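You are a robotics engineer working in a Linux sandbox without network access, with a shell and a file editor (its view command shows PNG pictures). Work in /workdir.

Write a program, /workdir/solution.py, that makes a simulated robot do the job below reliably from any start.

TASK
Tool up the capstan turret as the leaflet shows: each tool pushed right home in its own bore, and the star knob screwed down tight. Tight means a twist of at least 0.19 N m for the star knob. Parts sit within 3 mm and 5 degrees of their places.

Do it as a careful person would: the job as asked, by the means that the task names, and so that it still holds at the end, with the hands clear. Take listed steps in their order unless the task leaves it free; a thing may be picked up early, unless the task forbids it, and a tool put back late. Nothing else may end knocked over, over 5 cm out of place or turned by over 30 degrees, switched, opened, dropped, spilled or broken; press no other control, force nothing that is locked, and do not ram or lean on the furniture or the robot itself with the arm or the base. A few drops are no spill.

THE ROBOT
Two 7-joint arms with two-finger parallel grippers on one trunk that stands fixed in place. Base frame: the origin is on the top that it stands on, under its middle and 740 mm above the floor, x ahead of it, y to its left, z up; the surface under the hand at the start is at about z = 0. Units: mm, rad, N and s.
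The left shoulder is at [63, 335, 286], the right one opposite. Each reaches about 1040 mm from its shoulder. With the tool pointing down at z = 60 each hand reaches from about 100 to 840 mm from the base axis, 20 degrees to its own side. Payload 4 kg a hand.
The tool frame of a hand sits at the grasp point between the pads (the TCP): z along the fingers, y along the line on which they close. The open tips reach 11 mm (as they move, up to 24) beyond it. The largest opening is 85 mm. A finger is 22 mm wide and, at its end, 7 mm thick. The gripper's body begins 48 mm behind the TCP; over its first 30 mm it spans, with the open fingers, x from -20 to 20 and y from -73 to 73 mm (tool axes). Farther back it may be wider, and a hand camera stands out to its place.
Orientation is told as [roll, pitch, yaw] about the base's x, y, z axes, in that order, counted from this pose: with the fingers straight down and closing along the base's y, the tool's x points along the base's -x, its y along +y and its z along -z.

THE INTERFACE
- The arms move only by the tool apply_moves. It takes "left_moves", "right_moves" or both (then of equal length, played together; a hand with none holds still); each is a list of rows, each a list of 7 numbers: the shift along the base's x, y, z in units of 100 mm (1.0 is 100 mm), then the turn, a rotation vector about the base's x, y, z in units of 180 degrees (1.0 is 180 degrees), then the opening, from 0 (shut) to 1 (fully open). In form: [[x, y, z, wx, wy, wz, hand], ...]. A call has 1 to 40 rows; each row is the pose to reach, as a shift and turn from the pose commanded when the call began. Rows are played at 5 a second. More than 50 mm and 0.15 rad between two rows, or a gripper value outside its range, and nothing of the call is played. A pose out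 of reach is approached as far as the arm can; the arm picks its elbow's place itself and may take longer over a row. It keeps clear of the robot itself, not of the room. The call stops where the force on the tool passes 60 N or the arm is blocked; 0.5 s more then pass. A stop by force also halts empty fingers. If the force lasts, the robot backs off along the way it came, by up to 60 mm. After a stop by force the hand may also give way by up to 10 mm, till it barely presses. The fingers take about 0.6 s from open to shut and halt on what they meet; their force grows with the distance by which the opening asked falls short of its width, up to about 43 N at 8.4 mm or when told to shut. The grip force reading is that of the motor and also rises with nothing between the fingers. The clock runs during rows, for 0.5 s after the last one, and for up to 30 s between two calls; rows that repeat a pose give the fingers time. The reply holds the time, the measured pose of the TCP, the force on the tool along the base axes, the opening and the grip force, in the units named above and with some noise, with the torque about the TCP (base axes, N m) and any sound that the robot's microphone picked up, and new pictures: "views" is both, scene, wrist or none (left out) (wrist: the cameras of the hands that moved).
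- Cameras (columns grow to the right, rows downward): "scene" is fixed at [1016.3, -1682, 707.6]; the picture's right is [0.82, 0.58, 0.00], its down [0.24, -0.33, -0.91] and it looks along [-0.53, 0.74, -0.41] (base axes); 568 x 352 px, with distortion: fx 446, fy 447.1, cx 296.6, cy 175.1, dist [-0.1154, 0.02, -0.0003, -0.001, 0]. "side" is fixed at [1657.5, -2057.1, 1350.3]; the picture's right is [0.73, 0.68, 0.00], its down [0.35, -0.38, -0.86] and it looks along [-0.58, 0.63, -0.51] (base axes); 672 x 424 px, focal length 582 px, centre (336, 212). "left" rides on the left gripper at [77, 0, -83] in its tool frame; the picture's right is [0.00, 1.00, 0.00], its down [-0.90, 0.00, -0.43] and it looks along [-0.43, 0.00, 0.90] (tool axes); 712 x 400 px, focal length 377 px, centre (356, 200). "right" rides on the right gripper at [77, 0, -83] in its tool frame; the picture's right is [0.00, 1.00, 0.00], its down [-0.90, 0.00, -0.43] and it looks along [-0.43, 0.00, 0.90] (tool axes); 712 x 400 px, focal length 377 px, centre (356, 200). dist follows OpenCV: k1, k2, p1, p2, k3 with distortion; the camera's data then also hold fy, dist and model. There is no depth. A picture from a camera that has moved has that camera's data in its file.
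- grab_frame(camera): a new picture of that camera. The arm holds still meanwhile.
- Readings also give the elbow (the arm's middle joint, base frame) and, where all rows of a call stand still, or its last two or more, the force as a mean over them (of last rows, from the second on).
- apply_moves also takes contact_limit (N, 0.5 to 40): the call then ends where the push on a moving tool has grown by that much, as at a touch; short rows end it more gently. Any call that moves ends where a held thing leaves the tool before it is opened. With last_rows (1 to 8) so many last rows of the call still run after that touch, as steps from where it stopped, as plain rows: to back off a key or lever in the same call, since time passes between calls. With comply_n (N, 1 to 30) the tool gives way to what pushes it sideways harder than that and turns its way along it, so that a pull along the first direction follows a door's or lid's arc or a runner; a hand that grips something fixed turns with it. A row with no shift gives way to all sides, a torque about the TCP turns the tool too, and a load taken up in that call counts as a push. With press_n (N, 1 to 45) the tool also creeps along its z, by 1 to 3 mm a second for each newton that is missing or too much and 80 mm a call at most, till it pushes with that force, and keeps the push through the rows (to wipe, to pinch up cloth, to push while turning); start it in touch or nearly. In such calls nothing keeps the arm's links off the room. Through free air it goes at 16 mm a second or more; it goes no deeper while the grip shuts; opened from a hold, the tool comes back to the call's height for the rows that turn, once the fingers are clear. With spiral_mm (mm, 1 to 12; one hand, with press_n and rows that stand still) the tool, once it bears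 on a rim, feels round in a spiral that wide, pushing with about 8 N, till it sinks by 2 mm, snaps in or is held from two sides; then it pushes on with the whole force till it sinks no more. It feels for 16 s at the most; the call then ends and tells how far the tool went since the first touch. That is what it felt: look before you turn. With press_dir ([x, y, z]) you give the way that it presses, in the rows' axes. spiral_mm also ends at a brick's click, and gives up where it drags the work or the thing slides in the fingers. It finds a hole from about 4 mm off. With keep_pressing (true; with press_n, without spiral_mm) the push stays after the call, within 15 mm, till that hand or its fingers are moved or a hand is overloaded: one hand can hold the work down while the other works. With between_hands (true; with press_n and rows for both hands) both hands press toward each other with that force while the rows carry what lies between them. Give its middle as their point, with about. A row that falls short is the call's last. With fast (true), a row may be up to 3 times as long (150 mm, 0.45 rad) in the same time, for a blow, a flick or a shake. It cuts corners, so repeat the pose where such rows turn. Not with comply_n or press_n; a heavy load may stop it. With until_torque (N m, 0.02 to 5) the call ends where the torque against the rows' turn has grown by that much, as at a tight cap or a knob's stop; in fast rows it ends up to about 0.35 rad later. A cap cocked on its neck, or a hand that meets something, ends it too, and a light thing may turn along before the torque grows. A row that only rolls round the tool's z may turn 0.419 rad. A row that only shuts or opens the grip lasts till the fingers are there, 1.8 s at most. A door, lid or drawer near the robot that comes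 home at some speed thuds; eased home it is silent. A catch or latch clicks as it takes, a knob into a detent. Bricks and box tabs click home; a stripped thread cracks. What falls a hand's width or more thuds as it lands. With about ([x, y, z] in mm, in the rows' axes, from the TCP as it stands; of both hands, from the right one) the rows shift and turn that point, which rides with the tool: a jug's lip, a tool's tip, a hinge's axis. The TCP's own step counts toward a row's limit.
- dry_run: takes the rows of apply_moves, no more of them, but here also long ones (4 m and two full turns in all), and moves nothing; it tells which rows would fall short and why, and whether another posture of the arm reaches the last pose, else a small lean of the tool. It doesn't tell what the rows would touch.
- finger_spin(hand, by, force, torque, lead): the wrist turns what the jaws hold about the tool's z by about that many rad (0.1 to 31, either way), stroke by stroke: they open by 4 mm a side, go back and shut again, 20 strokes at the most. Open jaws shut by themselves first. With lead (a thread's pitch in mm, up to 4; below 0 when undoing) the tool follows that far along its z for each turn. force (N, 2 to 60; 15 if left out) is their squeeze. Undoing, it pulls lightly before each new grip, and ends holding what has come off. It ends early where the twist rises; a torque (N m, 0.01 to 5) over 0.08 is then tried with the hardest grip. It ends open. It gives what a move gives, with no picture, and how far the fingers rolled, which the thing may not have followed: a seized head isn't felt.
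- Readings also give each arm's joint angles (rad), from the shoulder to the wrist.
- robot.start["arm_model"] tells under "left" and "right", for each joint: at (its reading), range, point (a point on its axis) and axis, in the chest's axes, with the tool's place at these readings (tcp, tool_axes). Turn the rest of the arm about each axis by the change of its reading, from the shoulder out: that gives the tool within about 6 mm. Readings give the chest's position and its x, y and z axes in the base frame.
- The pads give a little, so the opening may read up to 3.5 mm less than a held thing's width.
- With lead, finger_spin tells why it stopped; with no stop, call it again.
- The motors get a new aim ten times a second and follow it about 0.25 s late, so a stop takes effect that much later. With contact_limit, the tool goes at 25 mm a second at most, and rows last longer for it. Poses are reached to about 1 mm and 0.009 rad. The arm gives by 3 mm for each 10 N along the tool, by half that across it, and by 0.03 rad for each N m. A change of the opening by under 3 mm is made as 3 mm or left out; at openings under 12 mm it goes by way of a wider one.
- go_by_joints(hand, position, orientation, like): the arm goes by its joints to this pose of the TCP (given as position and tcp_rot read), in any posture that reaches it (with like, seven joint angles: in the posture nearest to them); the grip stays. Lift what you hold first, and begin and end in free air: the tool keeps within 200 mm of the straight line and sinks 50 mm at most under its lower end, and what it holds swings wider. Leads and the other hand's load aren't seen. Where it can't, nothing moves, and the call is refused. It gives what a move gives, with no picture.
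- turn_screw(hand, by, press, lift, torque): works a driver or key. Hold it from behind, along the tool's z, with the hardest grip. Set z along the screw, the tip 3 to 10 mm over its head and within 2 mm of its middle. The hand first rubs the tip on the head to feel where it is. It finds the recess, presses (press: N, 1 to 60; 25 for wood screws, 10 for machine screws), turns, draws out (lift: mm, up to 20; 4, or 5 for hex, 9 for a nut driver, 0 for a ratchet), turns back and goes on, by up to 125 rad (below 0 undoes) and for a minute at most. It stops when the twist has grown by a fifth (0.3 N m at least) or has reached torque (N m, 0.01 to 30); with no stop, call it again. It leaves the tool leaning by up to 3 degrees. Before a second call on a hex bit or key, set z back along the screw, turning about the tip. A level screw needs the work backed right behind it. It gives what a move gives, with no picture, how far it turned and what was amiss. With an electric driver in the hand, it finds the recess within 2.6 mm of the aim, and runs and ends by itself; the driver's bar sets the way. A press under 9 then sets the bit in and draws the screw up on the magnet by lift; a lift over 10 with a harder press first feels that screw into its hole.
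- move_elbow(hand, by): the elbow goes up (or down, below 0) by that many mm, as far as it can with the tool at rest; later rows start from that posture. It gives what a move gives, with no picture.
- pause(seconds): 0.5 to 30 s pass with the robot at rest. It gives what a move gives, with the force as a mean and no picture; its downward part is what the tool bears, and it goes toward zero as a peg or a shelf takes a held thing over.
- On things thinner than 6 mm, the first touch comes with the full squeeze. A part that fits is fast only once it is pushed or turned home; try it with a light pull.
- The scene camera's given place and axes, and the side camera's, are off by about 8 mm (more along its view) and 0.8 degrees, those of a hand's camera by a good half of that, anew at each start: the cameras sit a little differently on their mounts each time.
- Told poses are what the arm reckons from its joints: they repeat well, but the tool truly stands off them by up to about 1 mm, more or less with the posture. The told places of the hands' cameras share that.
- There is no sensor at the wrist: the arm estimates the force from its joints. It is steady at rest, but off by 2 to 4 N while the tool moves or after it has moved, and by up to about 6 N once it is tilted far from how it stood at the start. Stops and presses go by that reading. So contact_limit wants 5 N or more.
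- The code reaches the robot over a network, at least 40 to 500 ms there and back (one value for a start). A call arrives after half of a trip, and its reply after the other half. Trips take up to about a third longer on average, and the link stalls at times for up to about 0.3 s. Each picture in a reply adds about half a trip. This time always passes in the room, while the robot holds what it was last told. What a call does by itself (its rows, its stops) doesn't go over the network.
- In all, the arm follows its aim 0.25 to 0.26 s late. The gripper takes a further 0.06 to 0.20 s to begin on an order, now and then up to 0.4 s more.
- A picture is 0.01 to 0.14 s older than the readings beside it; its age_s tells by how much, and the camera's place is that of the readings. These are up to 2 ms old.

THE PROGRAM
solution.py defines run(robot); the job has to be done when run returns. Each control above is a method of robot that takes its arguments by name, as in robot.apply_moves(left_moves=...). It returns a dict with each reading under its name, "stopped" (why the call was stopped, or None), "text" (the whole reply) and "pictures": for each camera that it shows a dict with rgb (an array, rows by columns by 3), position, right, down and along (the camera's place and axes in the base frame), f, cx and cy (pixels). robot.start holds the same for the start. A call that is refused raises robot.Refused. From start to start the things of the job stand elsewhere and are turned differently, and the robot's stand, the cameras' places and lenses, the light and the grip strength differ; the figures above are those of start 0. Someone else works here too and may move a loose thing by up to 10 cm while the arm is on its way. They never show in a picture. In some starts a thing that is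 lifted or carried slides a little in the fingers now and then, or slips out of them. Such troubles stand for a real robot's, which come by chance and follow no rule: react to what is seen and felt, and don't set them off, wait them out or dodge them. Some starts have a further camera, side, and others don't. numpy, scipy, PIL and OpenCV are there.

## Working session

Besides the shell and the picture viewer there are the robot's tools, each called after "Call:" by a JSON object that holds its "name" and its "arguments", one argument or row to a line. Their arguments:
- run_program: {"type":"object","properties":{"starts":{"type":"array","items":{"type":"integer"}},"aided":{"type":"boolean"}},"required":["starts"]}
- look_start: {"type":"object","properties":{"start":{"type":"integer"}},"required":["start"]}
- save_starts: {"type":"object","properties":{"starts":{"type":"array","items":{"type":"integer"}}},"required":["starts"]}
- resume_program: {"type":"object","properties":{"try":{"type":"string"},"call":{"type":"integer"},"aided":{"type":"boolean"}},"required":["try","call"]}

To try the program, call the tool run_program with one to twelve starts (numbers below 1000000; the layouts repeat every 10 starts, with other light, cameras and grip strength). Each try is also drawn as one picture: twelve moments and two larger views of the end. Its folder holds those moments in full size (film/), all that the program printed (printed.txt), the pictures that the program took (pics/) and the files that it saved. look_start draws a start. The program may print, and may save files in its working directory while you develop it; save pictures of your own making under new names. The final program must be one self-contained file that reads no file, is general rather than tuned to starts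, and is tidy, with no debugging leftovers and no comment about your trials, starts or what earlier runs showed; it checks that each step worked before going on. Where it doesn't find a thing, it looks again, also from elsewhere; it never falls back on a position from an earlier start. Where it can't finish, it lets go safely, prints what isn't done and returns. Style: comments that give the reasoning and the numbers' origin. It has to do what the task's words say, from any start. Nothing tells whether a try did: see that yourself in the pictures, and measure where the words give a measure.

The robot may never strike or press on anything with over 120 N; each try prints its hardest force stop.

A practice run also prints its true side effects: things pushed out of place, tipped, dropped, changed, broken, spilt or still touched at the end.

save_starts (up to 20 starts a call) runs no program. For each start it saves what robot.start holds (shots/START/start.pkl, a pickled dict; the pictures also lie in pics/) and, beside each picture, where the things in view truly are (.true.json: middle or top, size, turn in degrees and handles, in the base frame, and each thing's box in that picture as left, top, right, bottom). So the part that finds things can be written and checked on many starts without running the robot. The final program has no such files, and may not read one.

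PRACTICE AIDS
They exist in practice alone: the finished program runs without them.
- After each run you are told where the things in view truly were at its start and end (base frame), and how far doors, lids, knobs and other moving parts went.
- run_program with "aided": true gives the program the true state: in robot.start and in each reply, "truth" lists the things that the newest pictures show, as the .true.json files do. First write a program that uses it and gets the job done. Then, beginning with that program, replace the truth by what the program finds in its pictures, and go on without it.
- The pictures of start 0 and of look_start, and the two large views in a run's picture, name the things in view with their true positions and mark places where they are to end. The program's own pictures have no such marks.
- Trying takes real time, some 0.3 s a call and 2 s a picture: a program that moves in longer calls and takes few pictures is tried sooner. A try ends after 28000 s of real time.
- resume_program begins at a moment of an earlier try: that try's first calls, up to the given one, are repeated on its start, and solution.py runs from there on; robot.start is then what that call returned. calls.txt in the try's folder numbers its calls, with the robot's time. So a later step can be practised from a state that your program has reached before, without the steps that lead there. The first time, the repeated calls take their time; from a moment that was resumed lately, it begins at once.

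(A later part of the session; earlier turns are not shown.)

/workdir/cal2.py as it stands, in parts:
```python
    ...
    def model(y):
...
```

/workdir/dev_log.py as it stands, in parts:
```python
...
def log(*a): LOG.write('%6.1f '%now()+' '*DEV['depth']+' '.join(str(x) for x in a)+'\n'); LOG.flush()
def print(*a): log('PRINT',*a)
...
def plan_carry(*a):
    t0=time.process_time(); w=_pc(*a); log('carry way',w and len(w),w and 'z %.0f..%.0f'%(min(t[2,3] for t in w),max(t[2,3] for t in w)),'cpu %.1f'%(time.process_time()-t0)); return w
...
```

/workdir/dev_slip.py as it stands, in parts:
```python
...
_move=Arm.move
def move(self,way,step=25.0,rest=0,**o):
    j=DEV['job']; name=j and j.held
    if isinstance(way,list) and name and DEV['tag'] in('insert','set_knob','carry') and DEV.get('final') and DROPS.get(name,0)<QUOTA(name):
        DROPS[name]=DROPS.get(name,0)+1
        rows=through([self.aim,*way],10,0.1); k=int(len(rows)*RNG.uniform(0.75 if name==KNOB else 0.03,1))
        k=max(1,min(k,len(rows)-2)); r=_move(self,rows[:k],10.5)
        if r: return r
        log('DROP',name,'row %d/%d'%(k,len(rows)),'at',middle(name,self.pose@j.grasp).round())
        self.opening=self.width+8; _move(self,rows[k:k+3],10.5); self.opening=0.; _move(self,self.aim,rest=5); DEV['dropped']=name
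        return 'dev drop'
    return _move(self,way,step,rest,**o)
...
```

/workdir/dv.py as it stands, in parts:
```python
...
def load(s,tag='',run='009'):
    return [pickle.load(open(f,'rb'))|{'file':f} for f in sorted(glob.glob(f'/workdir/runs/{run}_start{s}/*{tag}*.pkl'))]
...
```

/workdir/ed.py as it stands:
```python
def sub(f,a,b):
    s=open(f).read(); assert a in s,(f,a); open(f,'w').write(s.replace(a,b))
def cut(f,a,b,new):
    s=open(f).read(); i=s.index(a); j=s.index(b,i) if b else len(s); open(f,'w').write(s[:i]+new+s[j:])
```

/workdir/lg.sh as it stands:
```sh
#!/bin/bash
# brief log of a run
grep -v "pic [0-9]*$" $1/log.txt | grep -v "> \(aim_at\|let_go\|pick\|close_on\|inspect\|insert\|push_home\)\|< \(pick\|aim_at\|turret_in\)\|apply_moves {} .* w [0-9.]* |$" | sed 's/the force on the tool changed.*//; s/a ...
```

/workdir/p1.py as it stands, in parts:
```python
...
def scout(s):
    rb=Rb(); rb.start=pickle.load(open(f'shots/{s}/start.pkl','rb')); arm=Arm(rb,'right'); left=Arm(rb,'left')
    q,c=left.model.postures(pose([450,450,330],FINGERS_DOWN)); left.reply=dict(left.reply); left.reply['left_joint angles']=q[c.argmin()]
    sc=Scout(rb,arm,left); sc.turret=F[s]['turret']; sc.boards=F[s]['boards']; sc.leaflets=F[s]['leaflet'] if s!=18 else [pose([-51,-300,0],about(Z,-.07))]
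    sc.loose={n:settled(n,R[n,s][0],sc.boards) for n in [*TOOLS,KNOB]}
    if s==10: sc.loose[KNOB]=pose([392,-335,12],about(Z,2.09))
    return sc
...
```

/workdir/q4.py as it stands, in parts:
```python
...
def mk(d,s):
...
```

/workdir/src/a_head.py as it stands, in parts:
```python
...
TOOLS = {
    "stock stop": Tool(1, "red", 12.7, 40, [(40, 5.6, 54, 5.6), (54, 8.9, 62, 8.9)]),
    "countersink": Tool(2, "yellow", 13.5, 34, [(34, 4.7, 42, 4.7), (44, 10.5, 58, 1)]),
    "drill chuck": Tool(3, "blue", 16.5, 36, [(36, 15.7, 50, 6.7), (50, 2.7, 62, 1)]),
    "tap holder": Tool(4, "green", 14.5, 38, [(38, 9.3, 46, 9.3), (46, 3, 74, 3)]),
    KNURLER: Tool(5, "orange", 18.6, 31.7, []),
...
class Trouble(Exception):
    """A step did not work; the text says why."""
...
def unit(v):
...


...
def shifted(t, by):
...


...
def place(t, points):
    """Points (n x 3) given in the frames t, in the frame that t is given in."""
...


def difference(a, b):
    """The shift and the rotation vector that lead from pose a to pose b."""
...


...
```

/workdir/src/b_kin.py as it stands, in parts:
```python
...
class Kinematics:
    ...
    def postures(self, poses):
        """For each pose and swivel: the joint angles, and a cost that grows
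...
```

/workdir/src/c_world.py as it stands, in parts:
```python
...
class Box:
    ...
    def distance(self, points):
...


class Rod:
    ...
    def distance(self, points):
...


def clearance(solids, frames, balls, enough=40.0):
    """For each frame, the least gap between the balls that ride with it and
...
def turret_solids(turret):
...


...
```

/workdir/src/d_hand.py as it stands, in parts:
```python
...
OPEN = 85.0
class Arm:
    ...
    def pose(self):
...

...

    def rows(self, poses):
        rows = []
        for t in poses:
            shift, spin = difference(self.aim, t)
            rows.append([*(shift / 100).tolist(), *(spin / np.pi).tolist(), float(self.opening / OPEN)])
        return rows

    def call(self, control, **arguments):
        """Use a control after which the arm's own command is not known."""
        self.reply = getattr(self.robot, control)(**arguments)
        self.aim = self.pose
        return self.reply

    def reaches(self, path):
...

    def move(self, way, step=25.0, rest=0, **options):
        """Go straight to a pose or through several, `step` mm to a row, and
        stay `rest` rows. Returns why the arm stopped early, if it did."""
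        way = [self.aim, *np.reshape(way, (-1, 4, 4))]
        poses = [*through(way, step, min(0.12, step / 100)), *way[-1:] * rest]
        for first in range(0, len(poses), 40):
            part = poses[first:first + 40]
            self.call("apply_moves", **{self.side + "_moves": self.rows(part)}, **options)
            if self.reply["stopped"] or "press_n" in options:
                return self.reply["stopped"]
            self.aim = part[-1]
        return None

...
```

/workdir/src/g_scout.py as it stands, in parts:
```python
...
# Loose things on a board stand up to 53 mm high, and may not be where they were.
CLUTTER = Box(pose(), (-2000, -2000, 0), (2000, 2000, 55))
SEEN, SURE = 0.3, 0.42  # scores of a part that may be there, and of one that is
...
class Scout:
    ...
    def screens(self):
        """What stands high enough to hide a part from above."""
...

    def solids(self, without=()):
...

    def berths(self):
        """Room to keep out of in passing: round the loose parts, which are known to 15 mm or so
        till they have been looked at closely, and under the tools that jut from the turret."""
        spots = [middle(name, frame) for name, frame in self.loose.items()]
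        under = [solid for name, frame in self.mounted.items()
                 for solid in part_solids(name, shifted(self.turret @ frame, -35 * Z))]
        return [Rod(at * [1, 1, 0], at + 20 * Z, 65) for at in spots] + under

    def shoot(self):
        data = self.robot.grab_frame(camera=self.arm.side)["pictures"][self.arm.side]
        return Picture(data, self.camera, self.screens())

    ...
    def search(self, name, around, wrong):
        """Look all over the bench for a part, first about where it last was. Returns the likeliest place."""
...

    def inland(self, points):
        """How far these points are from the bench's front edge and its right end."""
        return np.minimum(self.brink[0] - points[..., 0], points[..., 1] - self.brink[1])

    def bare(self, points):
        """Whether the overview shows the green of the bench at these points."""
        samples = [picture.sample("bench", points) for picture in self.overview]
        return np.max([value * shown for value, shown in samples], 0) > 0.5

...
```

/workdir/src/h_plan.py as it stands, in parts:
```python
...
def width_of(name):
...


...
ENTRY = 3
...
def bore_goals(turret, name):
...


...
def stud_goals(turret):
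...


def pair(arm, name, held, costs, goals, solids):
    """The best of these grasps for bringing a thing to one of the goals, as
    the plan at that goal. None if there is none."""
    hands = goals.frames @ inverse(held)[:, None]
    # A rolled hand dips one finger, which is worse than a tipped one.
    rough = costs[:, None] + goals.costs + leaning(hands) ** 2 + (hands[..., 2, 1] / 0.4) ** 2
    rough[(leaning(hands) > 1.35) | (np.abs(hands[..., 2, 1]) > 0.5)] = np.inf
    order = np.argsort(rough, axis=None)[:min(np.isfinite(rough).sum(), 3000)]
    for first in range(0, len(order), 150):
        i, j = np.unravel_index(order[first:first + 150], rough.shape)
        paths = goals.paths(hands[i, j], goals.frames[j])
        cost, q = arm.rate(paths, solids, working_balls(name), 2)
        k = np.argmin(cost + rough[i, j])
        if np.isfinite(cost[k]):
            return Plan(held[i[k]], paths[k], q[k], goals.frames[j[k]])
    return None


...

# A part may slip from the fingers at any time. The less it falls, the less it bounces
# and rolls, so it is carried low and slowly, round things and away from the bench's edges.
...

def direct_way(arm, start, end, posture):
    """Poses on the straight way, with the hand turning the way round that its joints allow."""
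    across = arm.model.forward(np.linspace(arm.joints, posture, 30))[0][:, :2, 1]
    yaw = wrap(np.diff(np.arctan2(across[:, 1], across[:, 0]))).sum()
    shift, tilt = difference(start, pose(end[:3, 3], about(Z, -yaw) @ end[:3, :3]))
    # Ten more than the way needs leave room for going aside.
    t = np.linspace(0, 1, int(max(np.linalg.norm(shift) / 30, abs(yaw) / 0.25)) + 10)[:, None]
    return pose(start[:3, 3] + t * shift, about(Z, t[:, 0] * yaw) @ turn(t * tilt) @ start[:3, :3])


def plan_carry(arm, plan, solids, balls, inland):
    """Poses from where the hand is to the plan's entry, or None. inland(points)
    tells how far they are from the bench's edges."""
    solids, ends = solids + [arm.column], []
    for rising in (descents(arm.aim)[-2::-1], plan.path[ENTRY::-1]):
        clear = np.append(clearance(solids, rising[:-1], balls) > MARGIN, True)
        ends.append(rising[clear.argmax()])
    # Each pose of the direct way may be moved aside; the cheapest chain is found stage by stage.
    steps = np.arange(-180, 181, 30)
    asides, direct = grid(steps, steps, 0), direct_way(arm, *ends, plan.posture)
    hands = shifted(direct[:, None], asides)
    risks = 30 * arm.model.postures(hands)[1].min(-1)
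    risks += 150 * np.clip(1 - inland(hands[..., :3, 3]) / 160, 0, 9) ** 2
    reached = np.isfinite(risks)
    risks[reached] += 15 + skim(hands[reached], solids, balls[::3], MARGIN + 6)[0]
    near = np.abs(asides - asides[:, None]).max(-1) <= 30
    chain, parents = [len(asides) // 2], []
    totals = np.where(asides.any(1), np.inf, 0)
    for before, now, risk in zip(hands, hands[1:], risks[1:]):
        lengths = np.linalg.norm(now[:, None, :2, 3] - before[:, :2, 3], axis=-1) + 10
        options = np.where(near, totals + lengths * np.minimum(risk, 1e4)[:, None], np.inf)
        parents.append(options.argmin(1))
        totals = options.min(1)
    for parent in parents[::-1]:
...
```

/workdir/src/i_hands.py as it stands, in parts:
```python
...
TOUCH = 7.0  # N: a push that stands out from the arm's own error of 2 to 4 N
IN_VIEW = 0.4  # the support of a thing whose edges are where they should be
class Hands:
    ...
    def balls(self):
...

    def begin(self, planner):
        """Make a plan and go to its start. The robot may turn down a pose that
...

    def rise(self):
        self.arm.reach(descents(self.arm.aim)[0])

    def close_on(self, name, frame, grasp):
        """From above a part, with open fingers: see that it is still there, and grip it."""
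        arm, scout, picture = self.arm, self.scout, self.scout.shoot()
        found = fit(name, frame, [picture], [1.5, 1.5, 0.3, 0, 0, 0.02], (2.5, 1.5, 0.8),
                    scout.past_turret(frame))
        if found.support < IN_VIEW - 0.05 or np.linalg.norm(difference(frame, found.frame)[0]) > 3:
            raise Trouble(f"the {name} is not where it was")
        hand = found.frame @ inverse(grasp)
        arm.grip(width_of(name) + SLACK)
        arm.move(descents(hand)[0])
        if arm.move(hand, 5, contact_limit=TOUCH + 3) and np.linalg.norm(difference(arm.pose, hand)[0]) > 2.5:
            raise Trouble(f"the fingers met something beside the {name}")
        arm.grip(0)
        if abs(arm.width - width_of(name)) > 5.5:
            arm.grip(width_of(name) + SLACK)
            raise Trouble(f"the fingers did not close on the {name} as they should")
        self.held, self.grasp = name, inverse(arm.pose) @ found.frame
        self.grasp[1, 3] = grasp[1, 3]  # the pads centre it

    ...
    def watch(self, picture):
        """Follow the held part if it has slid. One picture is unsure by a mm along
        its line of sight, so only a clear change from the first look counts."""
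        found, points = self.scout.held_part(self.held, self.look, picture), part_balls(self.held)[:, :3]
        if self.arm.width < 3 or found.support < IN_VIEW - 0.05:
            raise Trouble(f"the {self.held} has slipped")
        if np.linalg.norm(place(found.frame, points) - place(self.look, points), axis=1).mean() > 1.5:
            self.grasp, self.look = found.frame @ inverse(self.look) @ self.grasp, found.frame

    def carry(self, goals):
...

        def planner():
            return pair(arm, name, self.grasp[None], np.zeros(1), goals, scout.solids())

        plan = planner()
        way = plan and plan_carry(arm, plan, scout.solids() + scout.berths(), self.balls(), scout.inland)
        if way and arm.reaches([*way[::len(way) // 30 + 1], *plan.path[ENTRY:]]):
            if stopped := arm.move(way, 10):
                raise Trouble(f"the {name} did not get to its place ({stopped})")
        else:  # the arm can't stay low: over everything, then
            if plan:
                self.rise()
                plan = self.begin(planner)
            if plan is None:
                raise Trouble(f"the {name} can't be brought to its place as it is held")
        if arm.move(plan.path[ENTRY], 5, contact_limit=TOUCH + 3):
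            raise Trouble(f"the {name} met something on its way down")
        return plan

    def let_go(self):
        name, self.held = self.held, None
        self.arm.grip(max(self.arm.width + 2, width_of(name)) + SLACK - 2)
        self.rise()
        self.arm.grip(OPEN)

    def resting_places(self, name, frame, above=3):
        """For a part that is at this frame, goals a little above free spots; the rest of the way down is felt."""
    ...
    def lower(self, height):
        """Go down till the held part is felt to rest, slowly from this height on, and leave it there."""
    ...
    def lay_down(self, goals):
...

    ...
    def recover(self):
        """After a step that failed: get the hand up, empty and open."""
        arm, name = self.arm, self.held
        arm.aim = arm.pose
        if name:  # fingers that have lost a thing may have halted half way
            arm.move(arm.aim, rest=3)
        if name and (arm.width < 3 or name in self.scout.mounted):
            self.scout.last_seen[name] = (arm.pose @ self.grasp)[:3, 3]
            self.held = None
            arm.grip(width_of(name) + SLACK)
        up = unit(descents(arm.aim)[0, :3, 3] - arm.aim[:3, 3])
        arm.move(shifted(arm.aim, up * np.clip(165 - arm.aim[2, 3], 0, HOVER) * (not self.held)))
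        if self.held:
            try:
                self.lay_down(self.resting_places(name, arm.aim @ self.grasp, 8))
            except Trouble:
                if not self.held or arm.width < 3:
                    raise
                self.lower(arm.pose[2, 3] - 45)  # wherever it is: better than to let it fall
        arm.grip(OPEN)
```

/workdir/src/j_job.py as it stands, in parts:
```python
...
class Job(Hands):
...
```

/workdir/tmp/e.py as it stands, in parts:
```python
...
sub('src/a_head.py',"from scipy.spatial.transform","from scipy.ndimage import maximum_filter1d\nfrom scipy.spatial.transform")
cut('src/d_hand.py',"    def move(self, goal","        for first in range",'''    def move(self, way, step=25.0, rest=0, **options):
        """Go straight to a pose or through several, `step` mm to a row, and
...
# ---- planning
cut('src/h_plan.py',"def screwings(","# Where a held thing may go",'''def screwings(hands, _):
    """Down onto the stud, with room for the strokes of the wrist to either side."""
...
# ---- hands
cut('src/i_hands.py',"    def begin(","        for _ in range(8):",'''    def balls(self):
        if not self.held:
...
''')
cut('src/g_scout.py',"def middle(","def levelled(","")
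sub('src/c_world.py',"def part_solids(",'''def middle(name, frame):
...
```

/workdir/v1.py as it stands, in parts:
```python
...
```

```bash
cd /workdir; for s in 23 24 25 20; do echo == $s; grep -h "DROP\|LANDED\|PRINT\|END\|DRY\|Error" runs/018_start$s/log.txt | sed 's/; trying again//; s/PRINT//' | cut -c1-150 | awk '{k=$0; sub(/^ *[0-9.]+ +/,"",k); c[k]++; if(c[k]<3) print}' | tr -s ' '; done
```

```text
== 23
 214.6 DRY RUN FAILS 30 right hand would fall short: row 20, 21, 22, 23, 24, 25, 26 (row 20: joint 6, 7 at its end (1 is at the shoulder); short by
 336.8 DRY RUN FAILS 29 right hand would fall short: row 13, 14, 15, 16, 17, 18 (row 13: joint 6, 7 at its end (1 is at the shoulder); short by 4.0 
 421.4 DRY RUN FAILS 26 right hand would fall short: row 14, 15, 16, 17, 18, 19, 22, 23, 24, 25, 26 (row 14: joint 6, 7 at its end (1 is at the shou
 514.7 DROP die holder row 18/79 at [337. -50. 83.]
 518.2 the die holder did not get to its place (dev drop)
 524.9 LANDED die holder [340.0, -55.0, 33.0] -172.0
 628.5 DROP knurling head row 43/97 at [ 184. -568. 44.]
 632.0 the knurling head did not get to its place (dev drop)
 663.0 LANDED knurling head [-26.0, -667.0, 31.0] -23.0
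 719.0 DROP countersink row 100/117 at [ 258. -378. 125.]
 722.5 the countersink did not get to its place (dev drop)
 730.2 LANDED countersink [147.0, -318.0, 14.0] 148.0
 736.0 no grasp brings the countersink to its place
 770.7 DROP tap holder row 7/62 at [ 69. 136. 40.]
 774.2 the tap holder did not get to its place (dev drop)
 783.3 LANDED tap holder [55.0, 95.0, 15.0] -134.0
1026.5 no grasp brings the countersink to its place
1113.1 DROP star knob row 48/65 at [ 285. -230. 116.]
1116.6 the star knob did not get to its place (dev drop)
1123.7 LANDED star knob [240.0, -135.0, 14.0] 115.0
1254.9 DROP star knob row 57/72 at [ 250. -473. 111.]
1258.8 the star knob did not get to its place (dev drop)
1265.6 LANDED star knob [251.0, -472.0, 13.0] -28.0
1390.0 DROP star knob row 59/73 at [ 252. -469. 117.]
1400.3 LANDED star knob [257.0, -466.0, 26.0] -52.0
1480.8 DRY RUN FAILS 36 right hand would fall short: row 20, 21, 22, 23, 24, 25, 26, 27, 28, 29, 30, 31, 32, 33, 34, 35, 36 (row 20: joint 4, 6, 7 at
1746.5 not done: countersink
1746.5 END cpu 190 pics 126 calls 522
== 24
 203.9 DROP countersink row 6/50 at [ 364. -658. 70.]
 207.5 the countersink did not get to its place (dev drop)
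 215.1 LANDED countersink [364.0, -656.0, 14.0] -77.0
 326.7 DROP tap holder row 22/36 at [ 140. -605. 28.]
 330.4 the tap holder did not get to its place (dev drop)
 339.4 LANDED tap holder [132.0, -587.0, 15.0] 122.0
 432.4 DROP stock stop row 3/52 at [ 122. -779. 26.]
 436.0 the stock stop did not get to its place (dev drop)
 443.8 LANDED stock stop [124.0, -775.0, 13.0] 109.0
 551.7 DROP knurling head row 21/58 at [ 389. -701. 33.]
 555.4 the knurling head did not get to its place (dev drop)
 593.4 LANDED knurling head [23.0, -983.0, 19.0] -30.0
 622.7 DRY RUN FAILS 31 right hand would fall short: row 21, 22, 23, 24, 25, 26, 27, 28, 29, 30, 31 (row 21: joint 6, 7 at its end (1 is at the shou
 717.2 DROP drill chuck row 40/61 at [ 129. -793. 32.]
 720.9 the drill chuck did not get to its place (dev drop)
 729.9 LANDED drill chuck [106.0, -789.0, 17.0] -132.0
 995.0 DROP star knob row 42/55 at [ 278. -575. 122.]
 998.8 the star knob did not get to its place (dev drop)
1518.5 the star knob can't be made out
2164.7 the star knob can't be made out
4094.1 not done: star knob
4094.1 END cpu 536 pics 404 calls 1038
== 25
 193.9 DROP knurling head row 18/57 at [ 382. -629. 57.]
 197.2 the knurling head did not get to its place (dev drop)
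 202.3 the knurling head did not get to its place (stopped in row 4 (right hand): the held thing left the tool; the commanded pose is now the measure
 209.6 LANDED knurling head [385.0, -660.0, 19.0] -166.0
 397.8 DROP die holder row 22/50 at [ 223. -497. 58.]
 401.2 the die holder did not get to its place (dev drop)
 429.9 LANDED die holder [334.0, -120.0, 31.0] -68.0
 464.4 DROP drill chuck row 9/55 at [ 364. -827. 55.]
 468.0 the drill chuck did not get to its place (dev drop)
 475.1 LANDED drill chuck [352.0, -814.0, 17.0] -108.0
 566.5 DRY RUN FAILS 30 right hand would fall short: row 21 (row 21: joint 7 at its end (1 is at the shoulder); short by 1.0 mm and 0.087 rad; anoth
 655.5 DROP countersink row 83/92 at [ 280. -807. 40.]
 658.9 the countersink did not get to its place (dev drop)
 666.7 LANDED countersink [225.0, -791.0, 14.0] -113.0
 863.5 the tap holder is not to be found
1330.2 the die holder can't be made out
1463.7 the tap holder is not to be found
2170.0 the die holder can't be made out
5121.7 DRY RUN FAILS 33 right hand would fall short: row 24, 25, 26, 27, 28, 29, 31, 32 (row 24: joint 6, 7 at its end (1 is at the shoulder); short 
5376.5 not done: tap holder, die holder
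5376.5 END cpu 481 pics 580 calls 1430
== 20
 239.4 DROP countersink row 42/46 at [ 206. -784. 51.]
 243.4 the countersink did not get to its place (dev drop)
 252.0 LANDED countersink [198.0, -793.0, 14.0] -100.0
 350.8 DRY RUN FAILS 28 right hand would fall short: row 13, 14, 15, 16, 17, 18, 19, 20 (row 13: joint 7 at its end (1 is at the shoulder); short by
 462.3 DROP drill chuck row 28/38 at [ 104. -748. 42.]
 466.4 the drill chuck did not get to its place (dev drop)
 476.3 LANDED drill chuck [85.0, -748.0, 17.0] -138.0
 587.0 DROP die holder row 36/42 at [ 325. -602. 46.]
 591.4 the die holder did not get to its place (dev drop)
 602.6 LANDED die holder [361.0, -589.0, 31.0] -41.0
1102.4 the die holder can't be made out
1153.2 DRY RUN FAILS 29 right hand would fall short: row 21, 22, 23, 24, 25, 26, 27, 28, 29 (row 21: joint 6, 7 at its end (1 is at the shoulder); s
1249.5 DROP knurling head row 8/108 at [ 107. -1067. 45.]
1253.8 the knurling head did not get to its place (dev drop)
1263.7 LANDED knurling head [129.0, -1095.0, 19.0] -100.0
1333.7 the hand did not get where it should (stopped in row 2 (right hand): the held thing left the tool; the commanded pose is now the measured one)
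2114.5 the die holder can't be made out
3803.8 the die holder is not to be found
4491.5 DRY RUN FAILS 32 right hand would fall short: row 32 (row 32: joint 6, 7 at its end (1 is at the shoulder); short by 1.0 mm and 1.274 rad; ano
4739.6 not done: die holder
4739.6 END cpu 428 pics 455 calls 1132
```

```bash
cd /workdir && ./lg.sh runs/018_start25 | awk '$1>385 && $1<470' | cut -c1-190 | head -40; echo; ./lg.sh runs/018_start20 | awk '$1>1300 && $1<1400' | cut -c1-170 | head -30; grep -h "tap holder  *\[" runs/018_start25/log.txt | head -2
```

```text
 389.3     {'cl': 10.0} p [ 136.6 -577.4   29.6] F [-0.3  0.2 -1.8] T [ 0.08 -0.07 -0.17] w 51.1 |
 390.8   pic 34 TRUTH ('capstan ', [244.0, -639.0, 49.0], 94.0) ('die hold', [123.0, -566.0, 21.0], -39.0)
 390.8   < held_part Fit(0.71 [19.6  0.4 11.6] rpy[-179.9    7.3 -179.8])
 390.8   carry way 43 z 44..80
 397.8   DROP die holder row 22/50 at [ 223. -497.   58.]
 401.2 PRINT the die holder did not get to its place (dev drop); trying again
 401.2 > recover
 403.4  > lay_down Goals
 403.4   carry way 50 z 44..82
 417.4    {'cl': 10.0} p [ 334.1 -124.2   59.5] F [ 4.1 -7.3 25.5] T [ 0.35  0.13 -0.16] w 15.6 |
 418.2    {'cl': 7.0} p [ 334.1 -124.2   59.5] F [ 4.1 -7.3 25.4] T [ 0.35  0.12 -0.16] w 15.6 |
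 419.6    {'cl': 6.0} p [ 334.  -124.2   59.6] F [-0.1 -1.2 -2.7] T [ 0.21  0.   -0.05] w 15.6 | stopped in row 4 (right hand): 
 424.2 > fit_tool drill chuck
 424.2  > locate drill chuck
 429.9    LANDED die holder [334.0, -120.0, 31.0] -68.0
 438.1   < study [ 388.1 -835.3   28.6] rpy[  -0.     0.3 -105.4]
 438.1  < caught False
 451.2   < begin Plan(grasp [20.   0.   9.9] rpy[-0.  0.  0.] goal [ 203.5 -692.3   63.7] rpy[   0.    -0.  -146.3])
 458.2     {'cl': 10.0} p [ 383.  -854.6   37.6] F [ 0.6 -1.7 -0.4] T [ 0.41 -0.04  0.02] w 42.8 |
 459.7   pic 38 TRUTH ('capstan ', [244.0, -639.0, 49.0], 94.0) ('drill ch', [384.0, -852.0, 29.0], -105.0)
 459.7   < held_part Fit(0.59 [20.3  0.1  8.8] rpy[ 179.9   -0.6 -179.9])
 459.7   carry way 44 z 40..78
 464.4   DROP drill chuck row 9/55 at [ 364. -827.   55.]
 468.0 PRINT the drill chuck did not get to its place (dev drop); trying again
 468.0 > recover

1300.9   pic 115 TRUTH ('capstan ', [222.0, -639.0, 49.0], 81.0) ('knurling', [129.0, -1095.0, 19.0], -100.0)
1300.9   < held_part Fit(0.55 [20.   0.2  8.1] rpy[-171.2   -9.3  179.8])
1300.9   carry way 93 z 44..80
1330.8    {'cl': 10.0} p [ 233.4 -549.9   76.4] F [-1.8 -1.   0.7] T [-0.08 -0.16 -0.02] w 35.9 |
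1330.8    pic 116 TRUTH ('capstan ', [222.0, -639.0, 49.0], 81.0) ('knurling', [237.0, -554.0, 49.0], 83.0)
1330.8    < held_part Fit(0.38 [16.3  0.1 23.6] rpy[-171.2   -0.2  178.7])
1333.7    {} p [ 228.8 -567.9   90.9] F [-0.9  0.3 -1.3] T [-0.09 -0.18 -0.03] w 0.0 | stopped in row 2 (right hand): the held thing left the tool; the commanded pose is 
1333.7 PRINT the hand did not get where it should (stopped in row 2 (right hand): the held thing left the tool; the commanded pose is now the measured one); trying again
1333.7 > recover
1340.0 > fit_tool knurling head
1340.0  > locate knurling head
1350.4   < study [ 233.2 -586.9   48.5] rpy[22.6 -0.3 79.1]
1350.4  < caught False
1363.7   < begin Plan(grasp [20.  -0.  12.5] rpy[10.6  0.  -0. ] goal [ 225.3 -614.9   63.8] rpy[ 0.  0. 81.])
1372.1     {'cl': 10.0} p [ 240.2 -568.2   60.5] F [-0.6  0.7  0.3] T [-0.05  0.04  0.01] w 47.4 |
1373.9   pic 120 TRUTH ('capstan ', [222.0, -639.0, 49.0], 81.0) ('knurling', [235.0, -578.0, 49.0], 80.0)
1373.9   < held_part Fit(0.44 [20.4  0.1 12.2] rpy[-170.9   -0.5 -179.7])
1373.9   carry way 17 z 76..144
1384.8    {'cl': 10.0} p [ 233.6 -547.7   75.6] F [-0.7  0.5 -2.8] T [-0.04 -0.08  0.02] w 37.7 |
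1384.8    pic 121 TRUTH ('capstan ', [222.0, -639.0, 49.0], 81.0) ('knurling', [234.0, -559.0, 62.0], 81.0)
1384.8    < held_part Fit(0.61 [20.5  0.3 13.4] rpy[-173.2   -1.6 -180. ])
1391.8    {'cl': 8.0} p [ 229.3 -577.    78. ] F [-1.5  0.4 -2.4] T [-0.12 -0.2  -0.01] w 37.7 |
1394.0     {'cl': 11.0} p [ 227.2 -592.5   77.8] F [-2.4  1.9 -1.6] T [-0.24 -0.13 -0.1 ] w 37.7 |
1397.6     {'cl': 9.0} p [ 226.5 -594.    77.8] F [-1.3  1.3 -2.3] T [-0.18 -0.16 -0.02] w 37.7 | stopped in row 12 (right hand): 
 120.5    tap holder [ 153.3 -214.9   14. ] rpy[  -0.     0.5 -118.9]
 746.8   > search tap holder [ 148.97 -222.77   13.95] []
```

View /workdir/runs/018_start25/film.png

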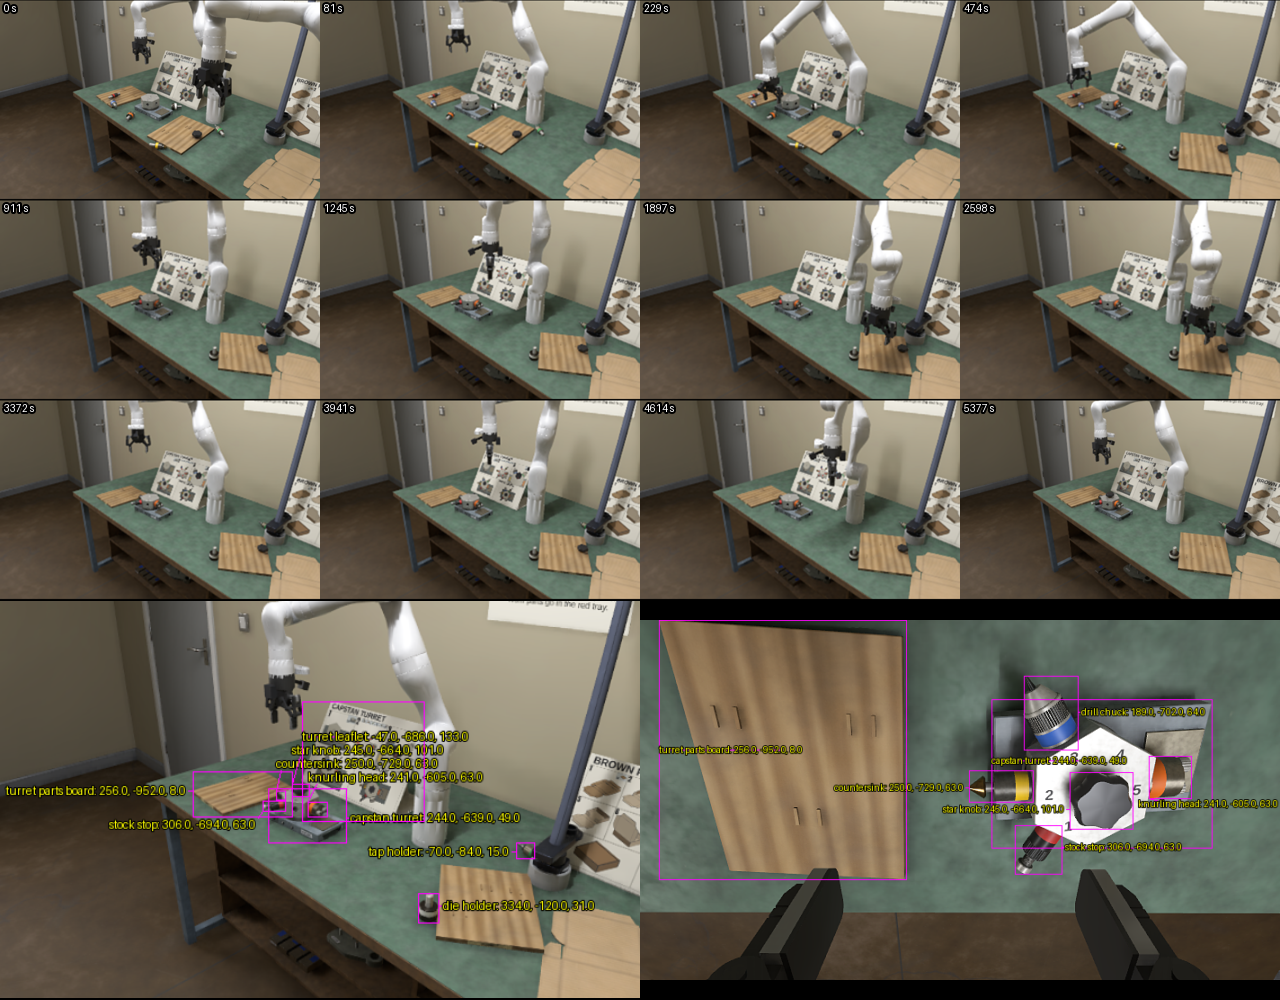

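```bash
cd /workdir && grep -h "DRY" runs/018_*/log.txt | sed 's/.*DRY RUN FAILS//; s/right hand would fall short//; s/(1 is at the shoulder)//' | cut -c1-260; cat > p7.py <<'EOF'
exec(open('q4.py').read().rsplit("if __name__",1)[0])
import re
def cases():
  for s in (23,24,25,20):
    L=open(f'runs/018_start{s}/log.txt').read().split('\n'); pic=None
    for i,l in enumerate(L):
        m=re.search(r' pic (\d+)',l)
        if m: pic=int(m[1])
        if 'carry way' in l and 'held_part' in L[i-1]:
            d=pickle.load(open(glob.glob(f'runs/018_start{s}/%03d_*.pkl'%pic)[0],'rb'))
            nxt=' '.join(L[i+1:i+3]); 
            if '> lay_down' in ' '.join(L[i-4:i]): continue
            yield s,d,('DRY RUN' in L[i+1]),L[i+1][-0:]
def setup(s,d):
    sc=mk(d,s); arm=sc.arm; arm.reply=dict(arm.reply); arm.reply['right_joint angles']=d['q']; arm.aim=d['hand']; sc.brink=(410,-910) if s%10 in(3,8,9) else (460,-1170)
    j=Job.__new__(Job); j.arm,j.scout,j.held,j.grasp=arm,sc,d['held'],d['grasp']; n=j.held
    goals=bore_goals(sc.turret,n) if n in TOOLS else stud_goals(sc.turret)
    return j,sc,arm,n,goals
if __name__=='__main__':
  for s,d,bad,l in cases():
    j,sc,arm,n,goals=setup(s,d); plan=pair(arm,n,j.grasp[None],np.zeros(1),goals,sc.solids())
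    if not plan: continue
    way=plan_carry(arm,plan,sc.solids()+sc.berths(),j.balls(),sc.inland)
    if not way: continue
    q,c=arm.model.postures(np.array([*way,*plan.path[ENTRY:]])); u=np.unwrap(q[:,0],axis=0)
    q0,c0=arm.model.postures(d['hand']); k=np.abs(q0-d['q']).sum(1).argmin()
    print(s,n[:6],'BAD' if bad else '   ','sw0 %d swN %d'%(np.degrees(arm.model.SWIVELS[k]),np.degrees(arm.model.SWIVELS[c[-4].argmin()])),'j6 %.2f..%.2f j7 %.2f..%.2f'%(u[:,5].min(),u[:,5].max(),u[:,6].min(),u[:,6].max()),'j7 now %.2f start %.2f end %.2f plan %.2f'%(d['q'][6],u[0,6],u[-4,6],plan.posture[6]),'n inf',np.isinf(c[:,0]).sum(),np.isinf(c.min(1)).sum())
  print(arm.model.low,arm.model.high)
EOF
python p7.py
```

```text
 28 : row 13, 14, 15, 16, 17, 18, 19, 20 (row 13: joint 7 at its end ; short by 1.0 mm and 1.902 rad; another posture of the arm reaches the last pose)
 29 : row 21, 22, 23, 24, 25, 26, 27, 28, 29 (row 21: joint 6, 7 at its end ; short by 3.0 mm and 2.374 rad; another posture of the arm reaches the last pose)
 32 : row 32 (row 32: joint 6, 7 at its end ; short by 1.0 mm and 1.274 rad; another posture of the arm reaches the last pose)
 30 : row 20, 21, 22, 23, 24, 25, 26 (row 20: joint 6, 7 at its end ; short by 5.0 mm and 1.204 rad; another posture of the arm reaches the last pose)
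 29 : row 13, 14, 15, 16, 17, 18 (row 13: joint 6, 7 at its end ; short by 4.0 mm and 1.239 rad; another posture of the arm reaches the last pose)
 26 : row 14, 15, 16, 17, 18, 19, 22, 23, 24, 25, 26 (row 14: joint 6, 7 at its end ; short by 3.0 mm and 1.292 rad; another posture of the arm reaches the last pose)
 36 : row 20, 21, 22, 23, 24, 25, 26, 27, 28, 29, 30, 31, 32, 33, 34, 35, 36 (row 20: joint 4, 6, 7 at its end ; short by 5.0 mm and 1.466 rad; another posture of the arm reaches the last pose)
 31 : row 21, 22, 23, 24, 25, 26, 27, 28, 29, 30, 31 (row 21: joint 6, 7 at its end ; short by 1.0 mm and 0.471 rad; another posture of the arm reaches the last pose)
 30 : row 21 (row 21: joint 7 at its end ; short by 1.0 mm and 0.087 rad; another posture of the arm reaches the last pose)
 33 : row 24, 25, 26, 27, 28, 29, 31, 32 (row 24: joint 6, 7 at its end ; short by 3.0 mm and 0.209 rad; another posture of the arm reaches the last pose)Traceback (most recent call last):
  File "/workdir/p7.py", line 28, in <module>
    print(arm.model.low,arm.model.high)
          ^^^
NameError: name 'arm' is not defined. Did you mean: 'Arm'?
```

```bash
cd /workdir && grep -B3 -A1 "DRY" runs/018_start24/log.txt | cut -c1-120 | head; sed -i "s/'held_part' in L\[i-1\]/any('held_part' in x for x in L[i-3:i])/" p7.py;  python p7.py
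```

```text
 622.7  < pick True cpu 1.1
 622.7  > insert die holder
 622.7   carry way 49 z 46..76 cpu 2.2
 622.7   DRY RUN FAILS 31 right hand would fall short: row 21, 22, 23, 24, 25, 26, 27, 28, 29, 30, 31 (row 21: joint 6, 
 642.3   < begin Plan(grasp [19.7  0.  12.1] rpy[11.9 -0.1  0.1] goal [ 289.1 -639.3   64. ] rpy[12.   0.  26.3]) cpu 0.
23 stock  BAD sw0 -14 swN 14 j6 0.29..0.77 j7 -2.64..2.92 j7 now -1.99 start -2.64 end 2.88 plan 2.59 n inf 8 0
23 drill  BAD sw0 -29 swN 0 j6 0.24..1.07 j7 -3.01..1.50 j7 now -2.29 start -3.01 end 1.42 plan 1.47 n inf 3 0
23 die ho     sw0 0 swN 0 j6 0.28..0.82 j7 -2.63..-0.38 j7 now -0.38 start -0.38 end -2.54 plan -2.63 n inf 0 0
23 die ho     sw0 0 swN 0 j6 0.06..0.75 j7 -2.65..0.25 j7 now -0.13 start -0.19 end -2.55 plan -2.64 n inf 10 4
23 knurli     sw0 0 swN 0 j6 0.38..0.86 j7 -2.41..-1.45 j7 now -2.34 start -2.41 end -1.63 plan -1.79 n inf 0 0
23 counte     sw0 50 swN 0 j6 0.41..1.11 j7 -4.53..-3.14 j7 now 2.58 start -3.14 end -4.39 plan 2.05 n inf 8 0
23 tap ho     sw0 0 swN 0 j6 0.60..1.04 j7 -1.18..-0.47 j7 now -0.48 start -0.47 end -1.11 plan -1.43 n inf 1 0
23 tap ho     sw0 0 swN 0 j6 0.59..1.05 j7 -1.18..-0.63 j7 now -0.61 start -0.63 end -1.10 plan -1.43 n inf 0 0
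23 knurli     sw0 0 swN 0 j6 0.49..1.08 j7 -2.14..-1.65 j7 now -2.05 start -2.14 end -1.84 plan -1.88 n inf 0 0
23 star k     sw0 0 swN 14 j6 0.21..0.65 j7 -2.36..-0.35 j7 now -1.00 start -1.01 end -0.35 plan -1.36 n inf 0 0
23 star k     sw0 0 swN 14 j6 0.24..0.65 j7 -0.80..1.80 j7 now 1.81 start 1.80 end 1.20 plan 0.20 n inf 0 0
23 star k     sw0 0 swN 14 j6 0.27..0.66 j7 -0.27..1.73 j7 now 1.28 start 1.27 end 1.73 plan 0.73 n inf 0 0
23 star k BAD sw0 0 swN 14 j6 0.22..0.65 j7 -2.49..1.20 j7 now -2.44 start -2.49 end 1.20 plan 0.20 n inf 3 0
24 counte     sw0 14 swN 14 j6 0.68..0.92 j7 2.64..2.74 j7 now 2.26 start 2.64 end 2.65 plan 2.45 n inf 0 0
24 counte     sw0 14 swN 14 j6 0.69..0.93 j7 2.65..2.75 j7 now 2.26 start 2.65 end 2.67 plan 2.47 n inf 0 0
24 tap ho     sw0 0 swN 0 j6 0.22..0.78 j7 -0.98..0.69 j7 now -0.92 start -0.98 end 0.59 plan 0.69 n inf 0 0
24 tap ho     sw0 0 swN 0 j6 0.46..0.94 j7 0.18..0.46 j7 now 0.22 start 0.18 end 0.42 plan 0.52 n inf 0 0
24 stock      sw0 0 swN -14 j6 0.58..0.92 j7 -2.78..0.43 j7 now 0.45 start 0.43 end -2.74 plan -2.53 n inf 0 0
24 stock      sw0 0 swN -14 j6 0.61..0.92 j7 -2.77..0.19 j7 now 0.21 start 0.19 end -2.73 plan -2.52 n inf 0 0
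24 knurli     sw0 0 swN 0 j6 0.40..1.01 j7 -2.37..-0.70 j7 now -2.34 start -2.37 end -0.70 plan -0.81 n inf 0 0
24 die ho BAD sw0 0 swN 0 j6 0.43..0.85 j7 -1.92..1.62 j7 now 1.61 start 1.62 end -1.80 plan -1.92 n inf 0 0
24 drill      sw0 0 swN 0 j6 0.55..1.39 j7 1.71..2.32 j7 now 2.31 start 2.32 end 1.71 plan 1.83 n inf 0 0
24 drill      sw0 0 swN 0 j6 0.56..0.84 j7 1.70..2.30 j7 now 2.28 start 2.30 end 1.70 plan 1.83 n inf 0 0
24 knurli     sw0 0 swN 0 j6 0.32..1.15 j7 -2.06..-0.91 j7 now -2.04 start -2.06 end -0.96 plan -1.01 n inf 3 0
24 star k     sw0 0 swN 0 j6 0.32..0.79 j7 -2.10..0.03 j7 now 0.02 start 0.03 end -0.10 plan -1.10 n inf 0 0
25 knurli     sw0 0 swN 0 j6 0.38..0.84 j7 -0.60..1.31 j7 now 1.29 start 1.31 end -0.51 plan -0.60 n inf 0 0
25 knurli     sw0 0 swN 0 j6 0.30..0.80 j7 -0.24..1.06 j7 now 1.06 start 1.06 end -0.12 plan -0.31 n inf 0 0
25 die ho     sw0 -14 swN 0 j6 0.42..0.87 j7 -2.82..-1.91 j7 now -2.06 start -2.80 end -1.99 plan -2.01 n inf 0 0
25 drill      sw0 0 swN 0 j6 0.54..1.08 j7 1.84..2.33 j7 now 2.31 start 2.33 end 1.84 plan 1.95 n inf 0 0
25 drill      sw0 0 swN 0 j6 0.54..0.94 j7 1.85..2.30 j7 now 2.27 start 2.29 end 1.85 plan 1.96 n inf 0 0
25 stock  BAD sw0 0 swN -14 j6 0.69..1.22 j7 -2.67..1.25 j7 now 1.24 start 1.25 end -2.62 plan -2.42 n inf 0 0
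25 counte     sw0 0 swN 14 j6 0.39..0.94 j7 -1.21..2.81 j7 now -1.20 start -1.21 end 2.77 plan 2.57 n inf 0 0
25 counte     sw0 0 swN 14 j6 0.69..0.93 j7 2.41..2.81 j7 now 2.40 start 2.41 end 2.78 plan 2.57 n inf 0 0
25 star k BAD sw0 0 swN 0 j6 0.27..0.79 j7 -2.48..-0.48 j7 now -0.51 start -0.51 end -0.48 plan -1.48 n inf 0 0
20 counte     sw0 14 swN 14 j6 0.57..0.91 j7 2.64..2.93 j7 now 2.49 start 2.93 end 2.64 plan 2.43 n inf 4 0
20 counte     sw0 14 swN 14 j6 0.67..0.91 j7 2.63..2.68 j7 now 2.35 start 2.68 end 2.63 plan 2.43 n inf 0 0
20 stock  BAD sw0 14 swN -14 j6 0.68..0.92 j7 -2.80..2.73 j7 now 2.50 start 2.73 end -2.76 plan -2.54 n inf 0 0
20 drill      sw0 29 swN 0 j6 0.55..0.93 j7 1.69..2.86 j7 now 2.47 start 2.86 end 1.69 plan 1.81 n inf 1 0
20 drill      sw0 0 swN 0 j6 0.52..0.82 j7 1.70..2.26 j7 now 2.25 start 2.26 end 1.70 plan 1.83 n inf 0 0
20 die ho     sw0 0 swN 0 j6 0.39..0.83 j7 -1.92..-1.21 j7 now -1.16 start -1.21 end -1.80 plan -1.93 n inf 0 0
20 tap ho BAD sw0 29 swN 0 j6 0.44..0.77 j7 1.35..2.99 j7 now 1.86 start 2.99 end 1.72 plan 1.13 n inf 22 0
20 knurli     sw0 -29 swN 0 j6 0.46..1.13 j7 -2.89..0.31 j7 now -2.71 start -2.89 end 0.25 plan 0.11 n inf 2 0
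20 knurli     sw0 50 swN 0 j6 0.44..1.32 j7 -0.22..2.98 j7 now 2.81 start 2.98 end -0.08 plan -0.28 n inf 6 0
20 knurli     sw0 0 swN 0 j6 0.23..0.92 j7 -1.12..-0.00 j7 now -1.11 start -1.07 end -0.05 plan -0.83 n inf 0 0
20 star k BAD sw0 0 swN 0 j6 0.34..0.78 j7 -1.07..1.57 j7 now 1.54 start 1.57 end 0.93 plan -0.07 n inf 0 0
[-3.05 -2.2  -3.05  0.03 -3.05 -2.04 -3.05] [3.05 2.2  3.05 2.53 3.05 2.04 3.05]
```

```bash
cd /workdir && PYTHONPATH=. python - <<'EOF'
from ed import *
f='src/d_hand.py'
cut(f,'    def rows(self, poses):','    def call(','''    def rows(self, poses):
        rows, before = [], 0 * Z
        for t in poses:
            shift, spin = difference(self.aim, t)
            if np.linalg.norm(spin - before) > np.pi:  # past half a turn: keep on the same way round
                spin -= 2 * np.pi * unit(spin)
            rows.append([*(shift / 100).tolist(), *(spin / np.pi).tolist(), float(self.opening / OPEN)])
            before = spin
        return rows

''')
sub(f,'''        for first in range(0, len(poses), 40):
            part = poses[first:first + 40]''','''        for first in range(0, len(poses), 26):  # so many rows turn by less than half a turn
            part = poses[first:first + 26]''')
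f='src/h_plan.py'
cut(f,'# A part may slip from','def direct_way','''# A part may slip from the fingers at any time. The less it falls, the less it bounces and
# rolls, so it is carried slowly, just over the clutter, and round the turret where that can be.

MARGIN = 12.0  # to all that is passed, for a part may slide by some mm in the fingers


def skim(hands, solids, balls, margin):
    """How far the lowest point must be over the bench for these poses to be clear
    (infinite where no height will do), and the height of the TCP over that point."""
    depths = hands[:, 2, 3] - (place(hands, balls[:, :3])[..., 2] - balls[:, 3]).min(-1)
    lifts = np.full(len(hands), np.inf)
    for lift in np.arange(CLUTTER_TOP + 1, 150, 12):
        rest = np.flatnonzero(np.isinf(lifts))
        if len(rest):
            lifted = shifted(hands[rest], np.outer(lift + depths[rest] - hands[rest, 2, 3], Z))
            lifts[rest[clearance(solids, lifted, balls, margin + 1) > margin]] = lift
    return lifts, depths


''')
cut(f,'def plan_carry(','    solids, ends =','''def plan_carry(arm, plan, solids, balls, peril):
    """Poses from where the hand is to the plan's entry, or None. peril(points)
    tells how bad it is to lose a part there, as mm of further fall."""
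''')
cut(f,'    risks = 30 * arm.model','    near = np.abs','''    risks = 30 * arm.model.postures(hands)[1].min(-1) + peril(hands[..., :3, 3])
    reached = np.isfinite(risks)
    risks[reached] += skim(hands[reached], solids, balls[::3], MARGIN + 6)[0]
''')
sub(f,'def pair(arm, name, held, costs, goals, solids):','def pair(arm, name, held, costs, goals, solids, per_radian=0.0):')
sub(f,'''    the plan at that goal. None if there is none."""''','''    the plan at that goal. None if there is none. per_radian: the cost of turning the wrist for it."""''')
sub(f,'''        k = np.argmin(cost + rough[i, j])''','''        k = np.argmin(cost + rough[i, j] + per_radian * np.abs(q - arm.joints)[:, 6])''')
f='src/g_scout.py'
sub(f,'CLUTTER = Box(pose(), (-2000, -2000, 0), (2000, 2000, 55))','CLUTTER_TOP = 55.0\nCLUTTER = Box(pose(), (-2000, -2000, 0), (2000, 2000, CLUTTER_TOP))')
cut(f,'    def berths(','    def shoot(','')
cut(f,'    def inland(','    def bare(','''    def peril(self, points):
        """How bad it is to lose a part over these points. Near the bench's front edge and right
        end it may roll off; next to tall things the fingers may not get at it."""
        inland = np.minimum(self.brink[0] - points[..., 0], points[..., 1] - self.brink[1])
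        low = points * [1, 1, 0] + 20 * Z
        room = np.min([solid.distance(low) for solid in self.screens() + turret_solids(self.turret)], 0)
        return 150 * np.clip(1 - inland / 160, 0, 9) ** 2 + 80 * np.clip(1 - room / 70, 0, 1)

''')
f='src/i_hands.py'
sub(f,'''        if self.arm.width < 3 or found.support < IN_VIEW - 0.05:
            raise''','''        if not self.gripping(self.held) or found.support < IN_VIEW - 0.05:
            raise''')
sub(f,'        if abs(arm.width - width_of(name)) > 5.5:','        if not self.gripping(name):')
sub(f,'    def rise(self):','''    def gripping(self, name):
        """Whether the fingers stand at this part's width; the pads give by up to 3.5 mm."""
        return abs(self.arm.width - width_of(name)) < 5.5

    def rise(self):''')
cut(f,'        def planner():','    def let_go','''        def planner():
            return pair(arm, name, self.grasp[None], np.zeros(1), goals, scout.solids(), 0.2)

        plan = planner()
        way = plan and plan_carry(arm, plan, scout.solids(), self.balls(), scout.peril)
        if not (way and arm.reaches([*way[::len(way) // 30 + 1], *plan.path[ENTRY:]])):
            if plan:  # the arm can't stay low: over everything, then
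                self.rise()
                plan, way = self.begin(planner), []
            if plan is None:
                raise Trouble(f"the {name} can't be brought to its place as it is held")
        # The limit lies over what turning the hand adds to the reading, and under what shifts the turret.
        if stopped := arm.move([*way, plan.path[ENTRY]], 10, contact_limit=2 * TOUCH):
            scout.turret_sure &= arm.width < 3
            raise Trouble(f"the {name} did not get to its place ({stopped})")
        return plan

''')
cut(f,'        if self.held:\n            try:','                self.lower(arm','''        if self.held:
            try:
                self.watch(self.scout.shoot())
                self.lay_down(self.resting_places(name, arm.aim @ self.grasp, 8))
            except Trouble:
                if not self.held or arm.width < 3:
                    raise
''')
sub('p5.py','sc.solids()+sc.berths(),j.balls(),sc.inland','sc.solids(),j.balls(),sc.peril')
sub('p7.py','sc.solids()+sc.berths(),j.balls(),sc.inland','sc.solids(),j.balls(),sc.peril')
sub('dev_slip.py',"_move(self,rows[k:k+3],10.5); self.opening=0.; _move(self,self.aim,rest=5)","_move(self,rows[k:k+2],10.5,**o); _move(self,self.aim,rest=2); _move(self,shifted(self.aim,30*Z)); self.opening=0.; _move(self,self.aim,rest=5)")
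sub('dev_slip.py',"r=_move(self,rows[:k],10.5)","r=_move(self,rows[:k],10.5,**o)")
EOF
sed -n '/def recover/,$p' src/i_hands.py; (python p5.py 10 11 12 13 14 > tmp/a.txt 2>&1 &  python p5.py 15 16 17 18 19 > tmp/b.txt 2>&1; wait); cat tmp/a.txt tmp/b.txt | awk '/no way|NONE|False|Error|error|line/ || ($0 ~ /gap/ && $(NF-5)<11)'
```

```text
    def recover(self):
        """After a step that failed: get the hand up, empty and open."""
        arm, name = self.arm, self.held
        arm.aim = arm.pose
        if name:  # fingers that have lost a thing may have halted half way
            arm.move(arm.aim, rest=3)
        if name and (arm.width < 3 or name in self.scout.mounted):
            self.scout.last_seen[name] = (arm.pose @ self.grasp)[:3, 3]
            self.held = None
            arm.grip(width_of(name) + SLACK)
        up = unit(descents(arm.aim)[0, :3, 3] - arm.aim[:3, 3])
        arm.move(shifted(arm.aim, up * np.clip(165 - arm.aim[2, 3], 0, HOVER) * (not self.held)))
        if self.held:
            try:
                self.watch(self.scout.shoot())
                self.lay_down(self.resting_places(name, arm.aim @ self.grasp, 8))
            except Trouble:
                if not self.held or arm.width < 3:
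                    raise
                self.lower(arm.pose[2, 3] - 45)  # wherever it is: better than to let it fall
        arm.grip(OPEN)


   drill chuck  rows 80 len 452 direct 181 z mean 74 max 109 gap -0.9 reach True jump 0.39 7.1s
knurling head NONE
   tap holder  rows 91 len 767 direct 305 z mean 90 max 131 gap 15.4 reach False jump 5.83 0.7s
   knurling head  no way
```

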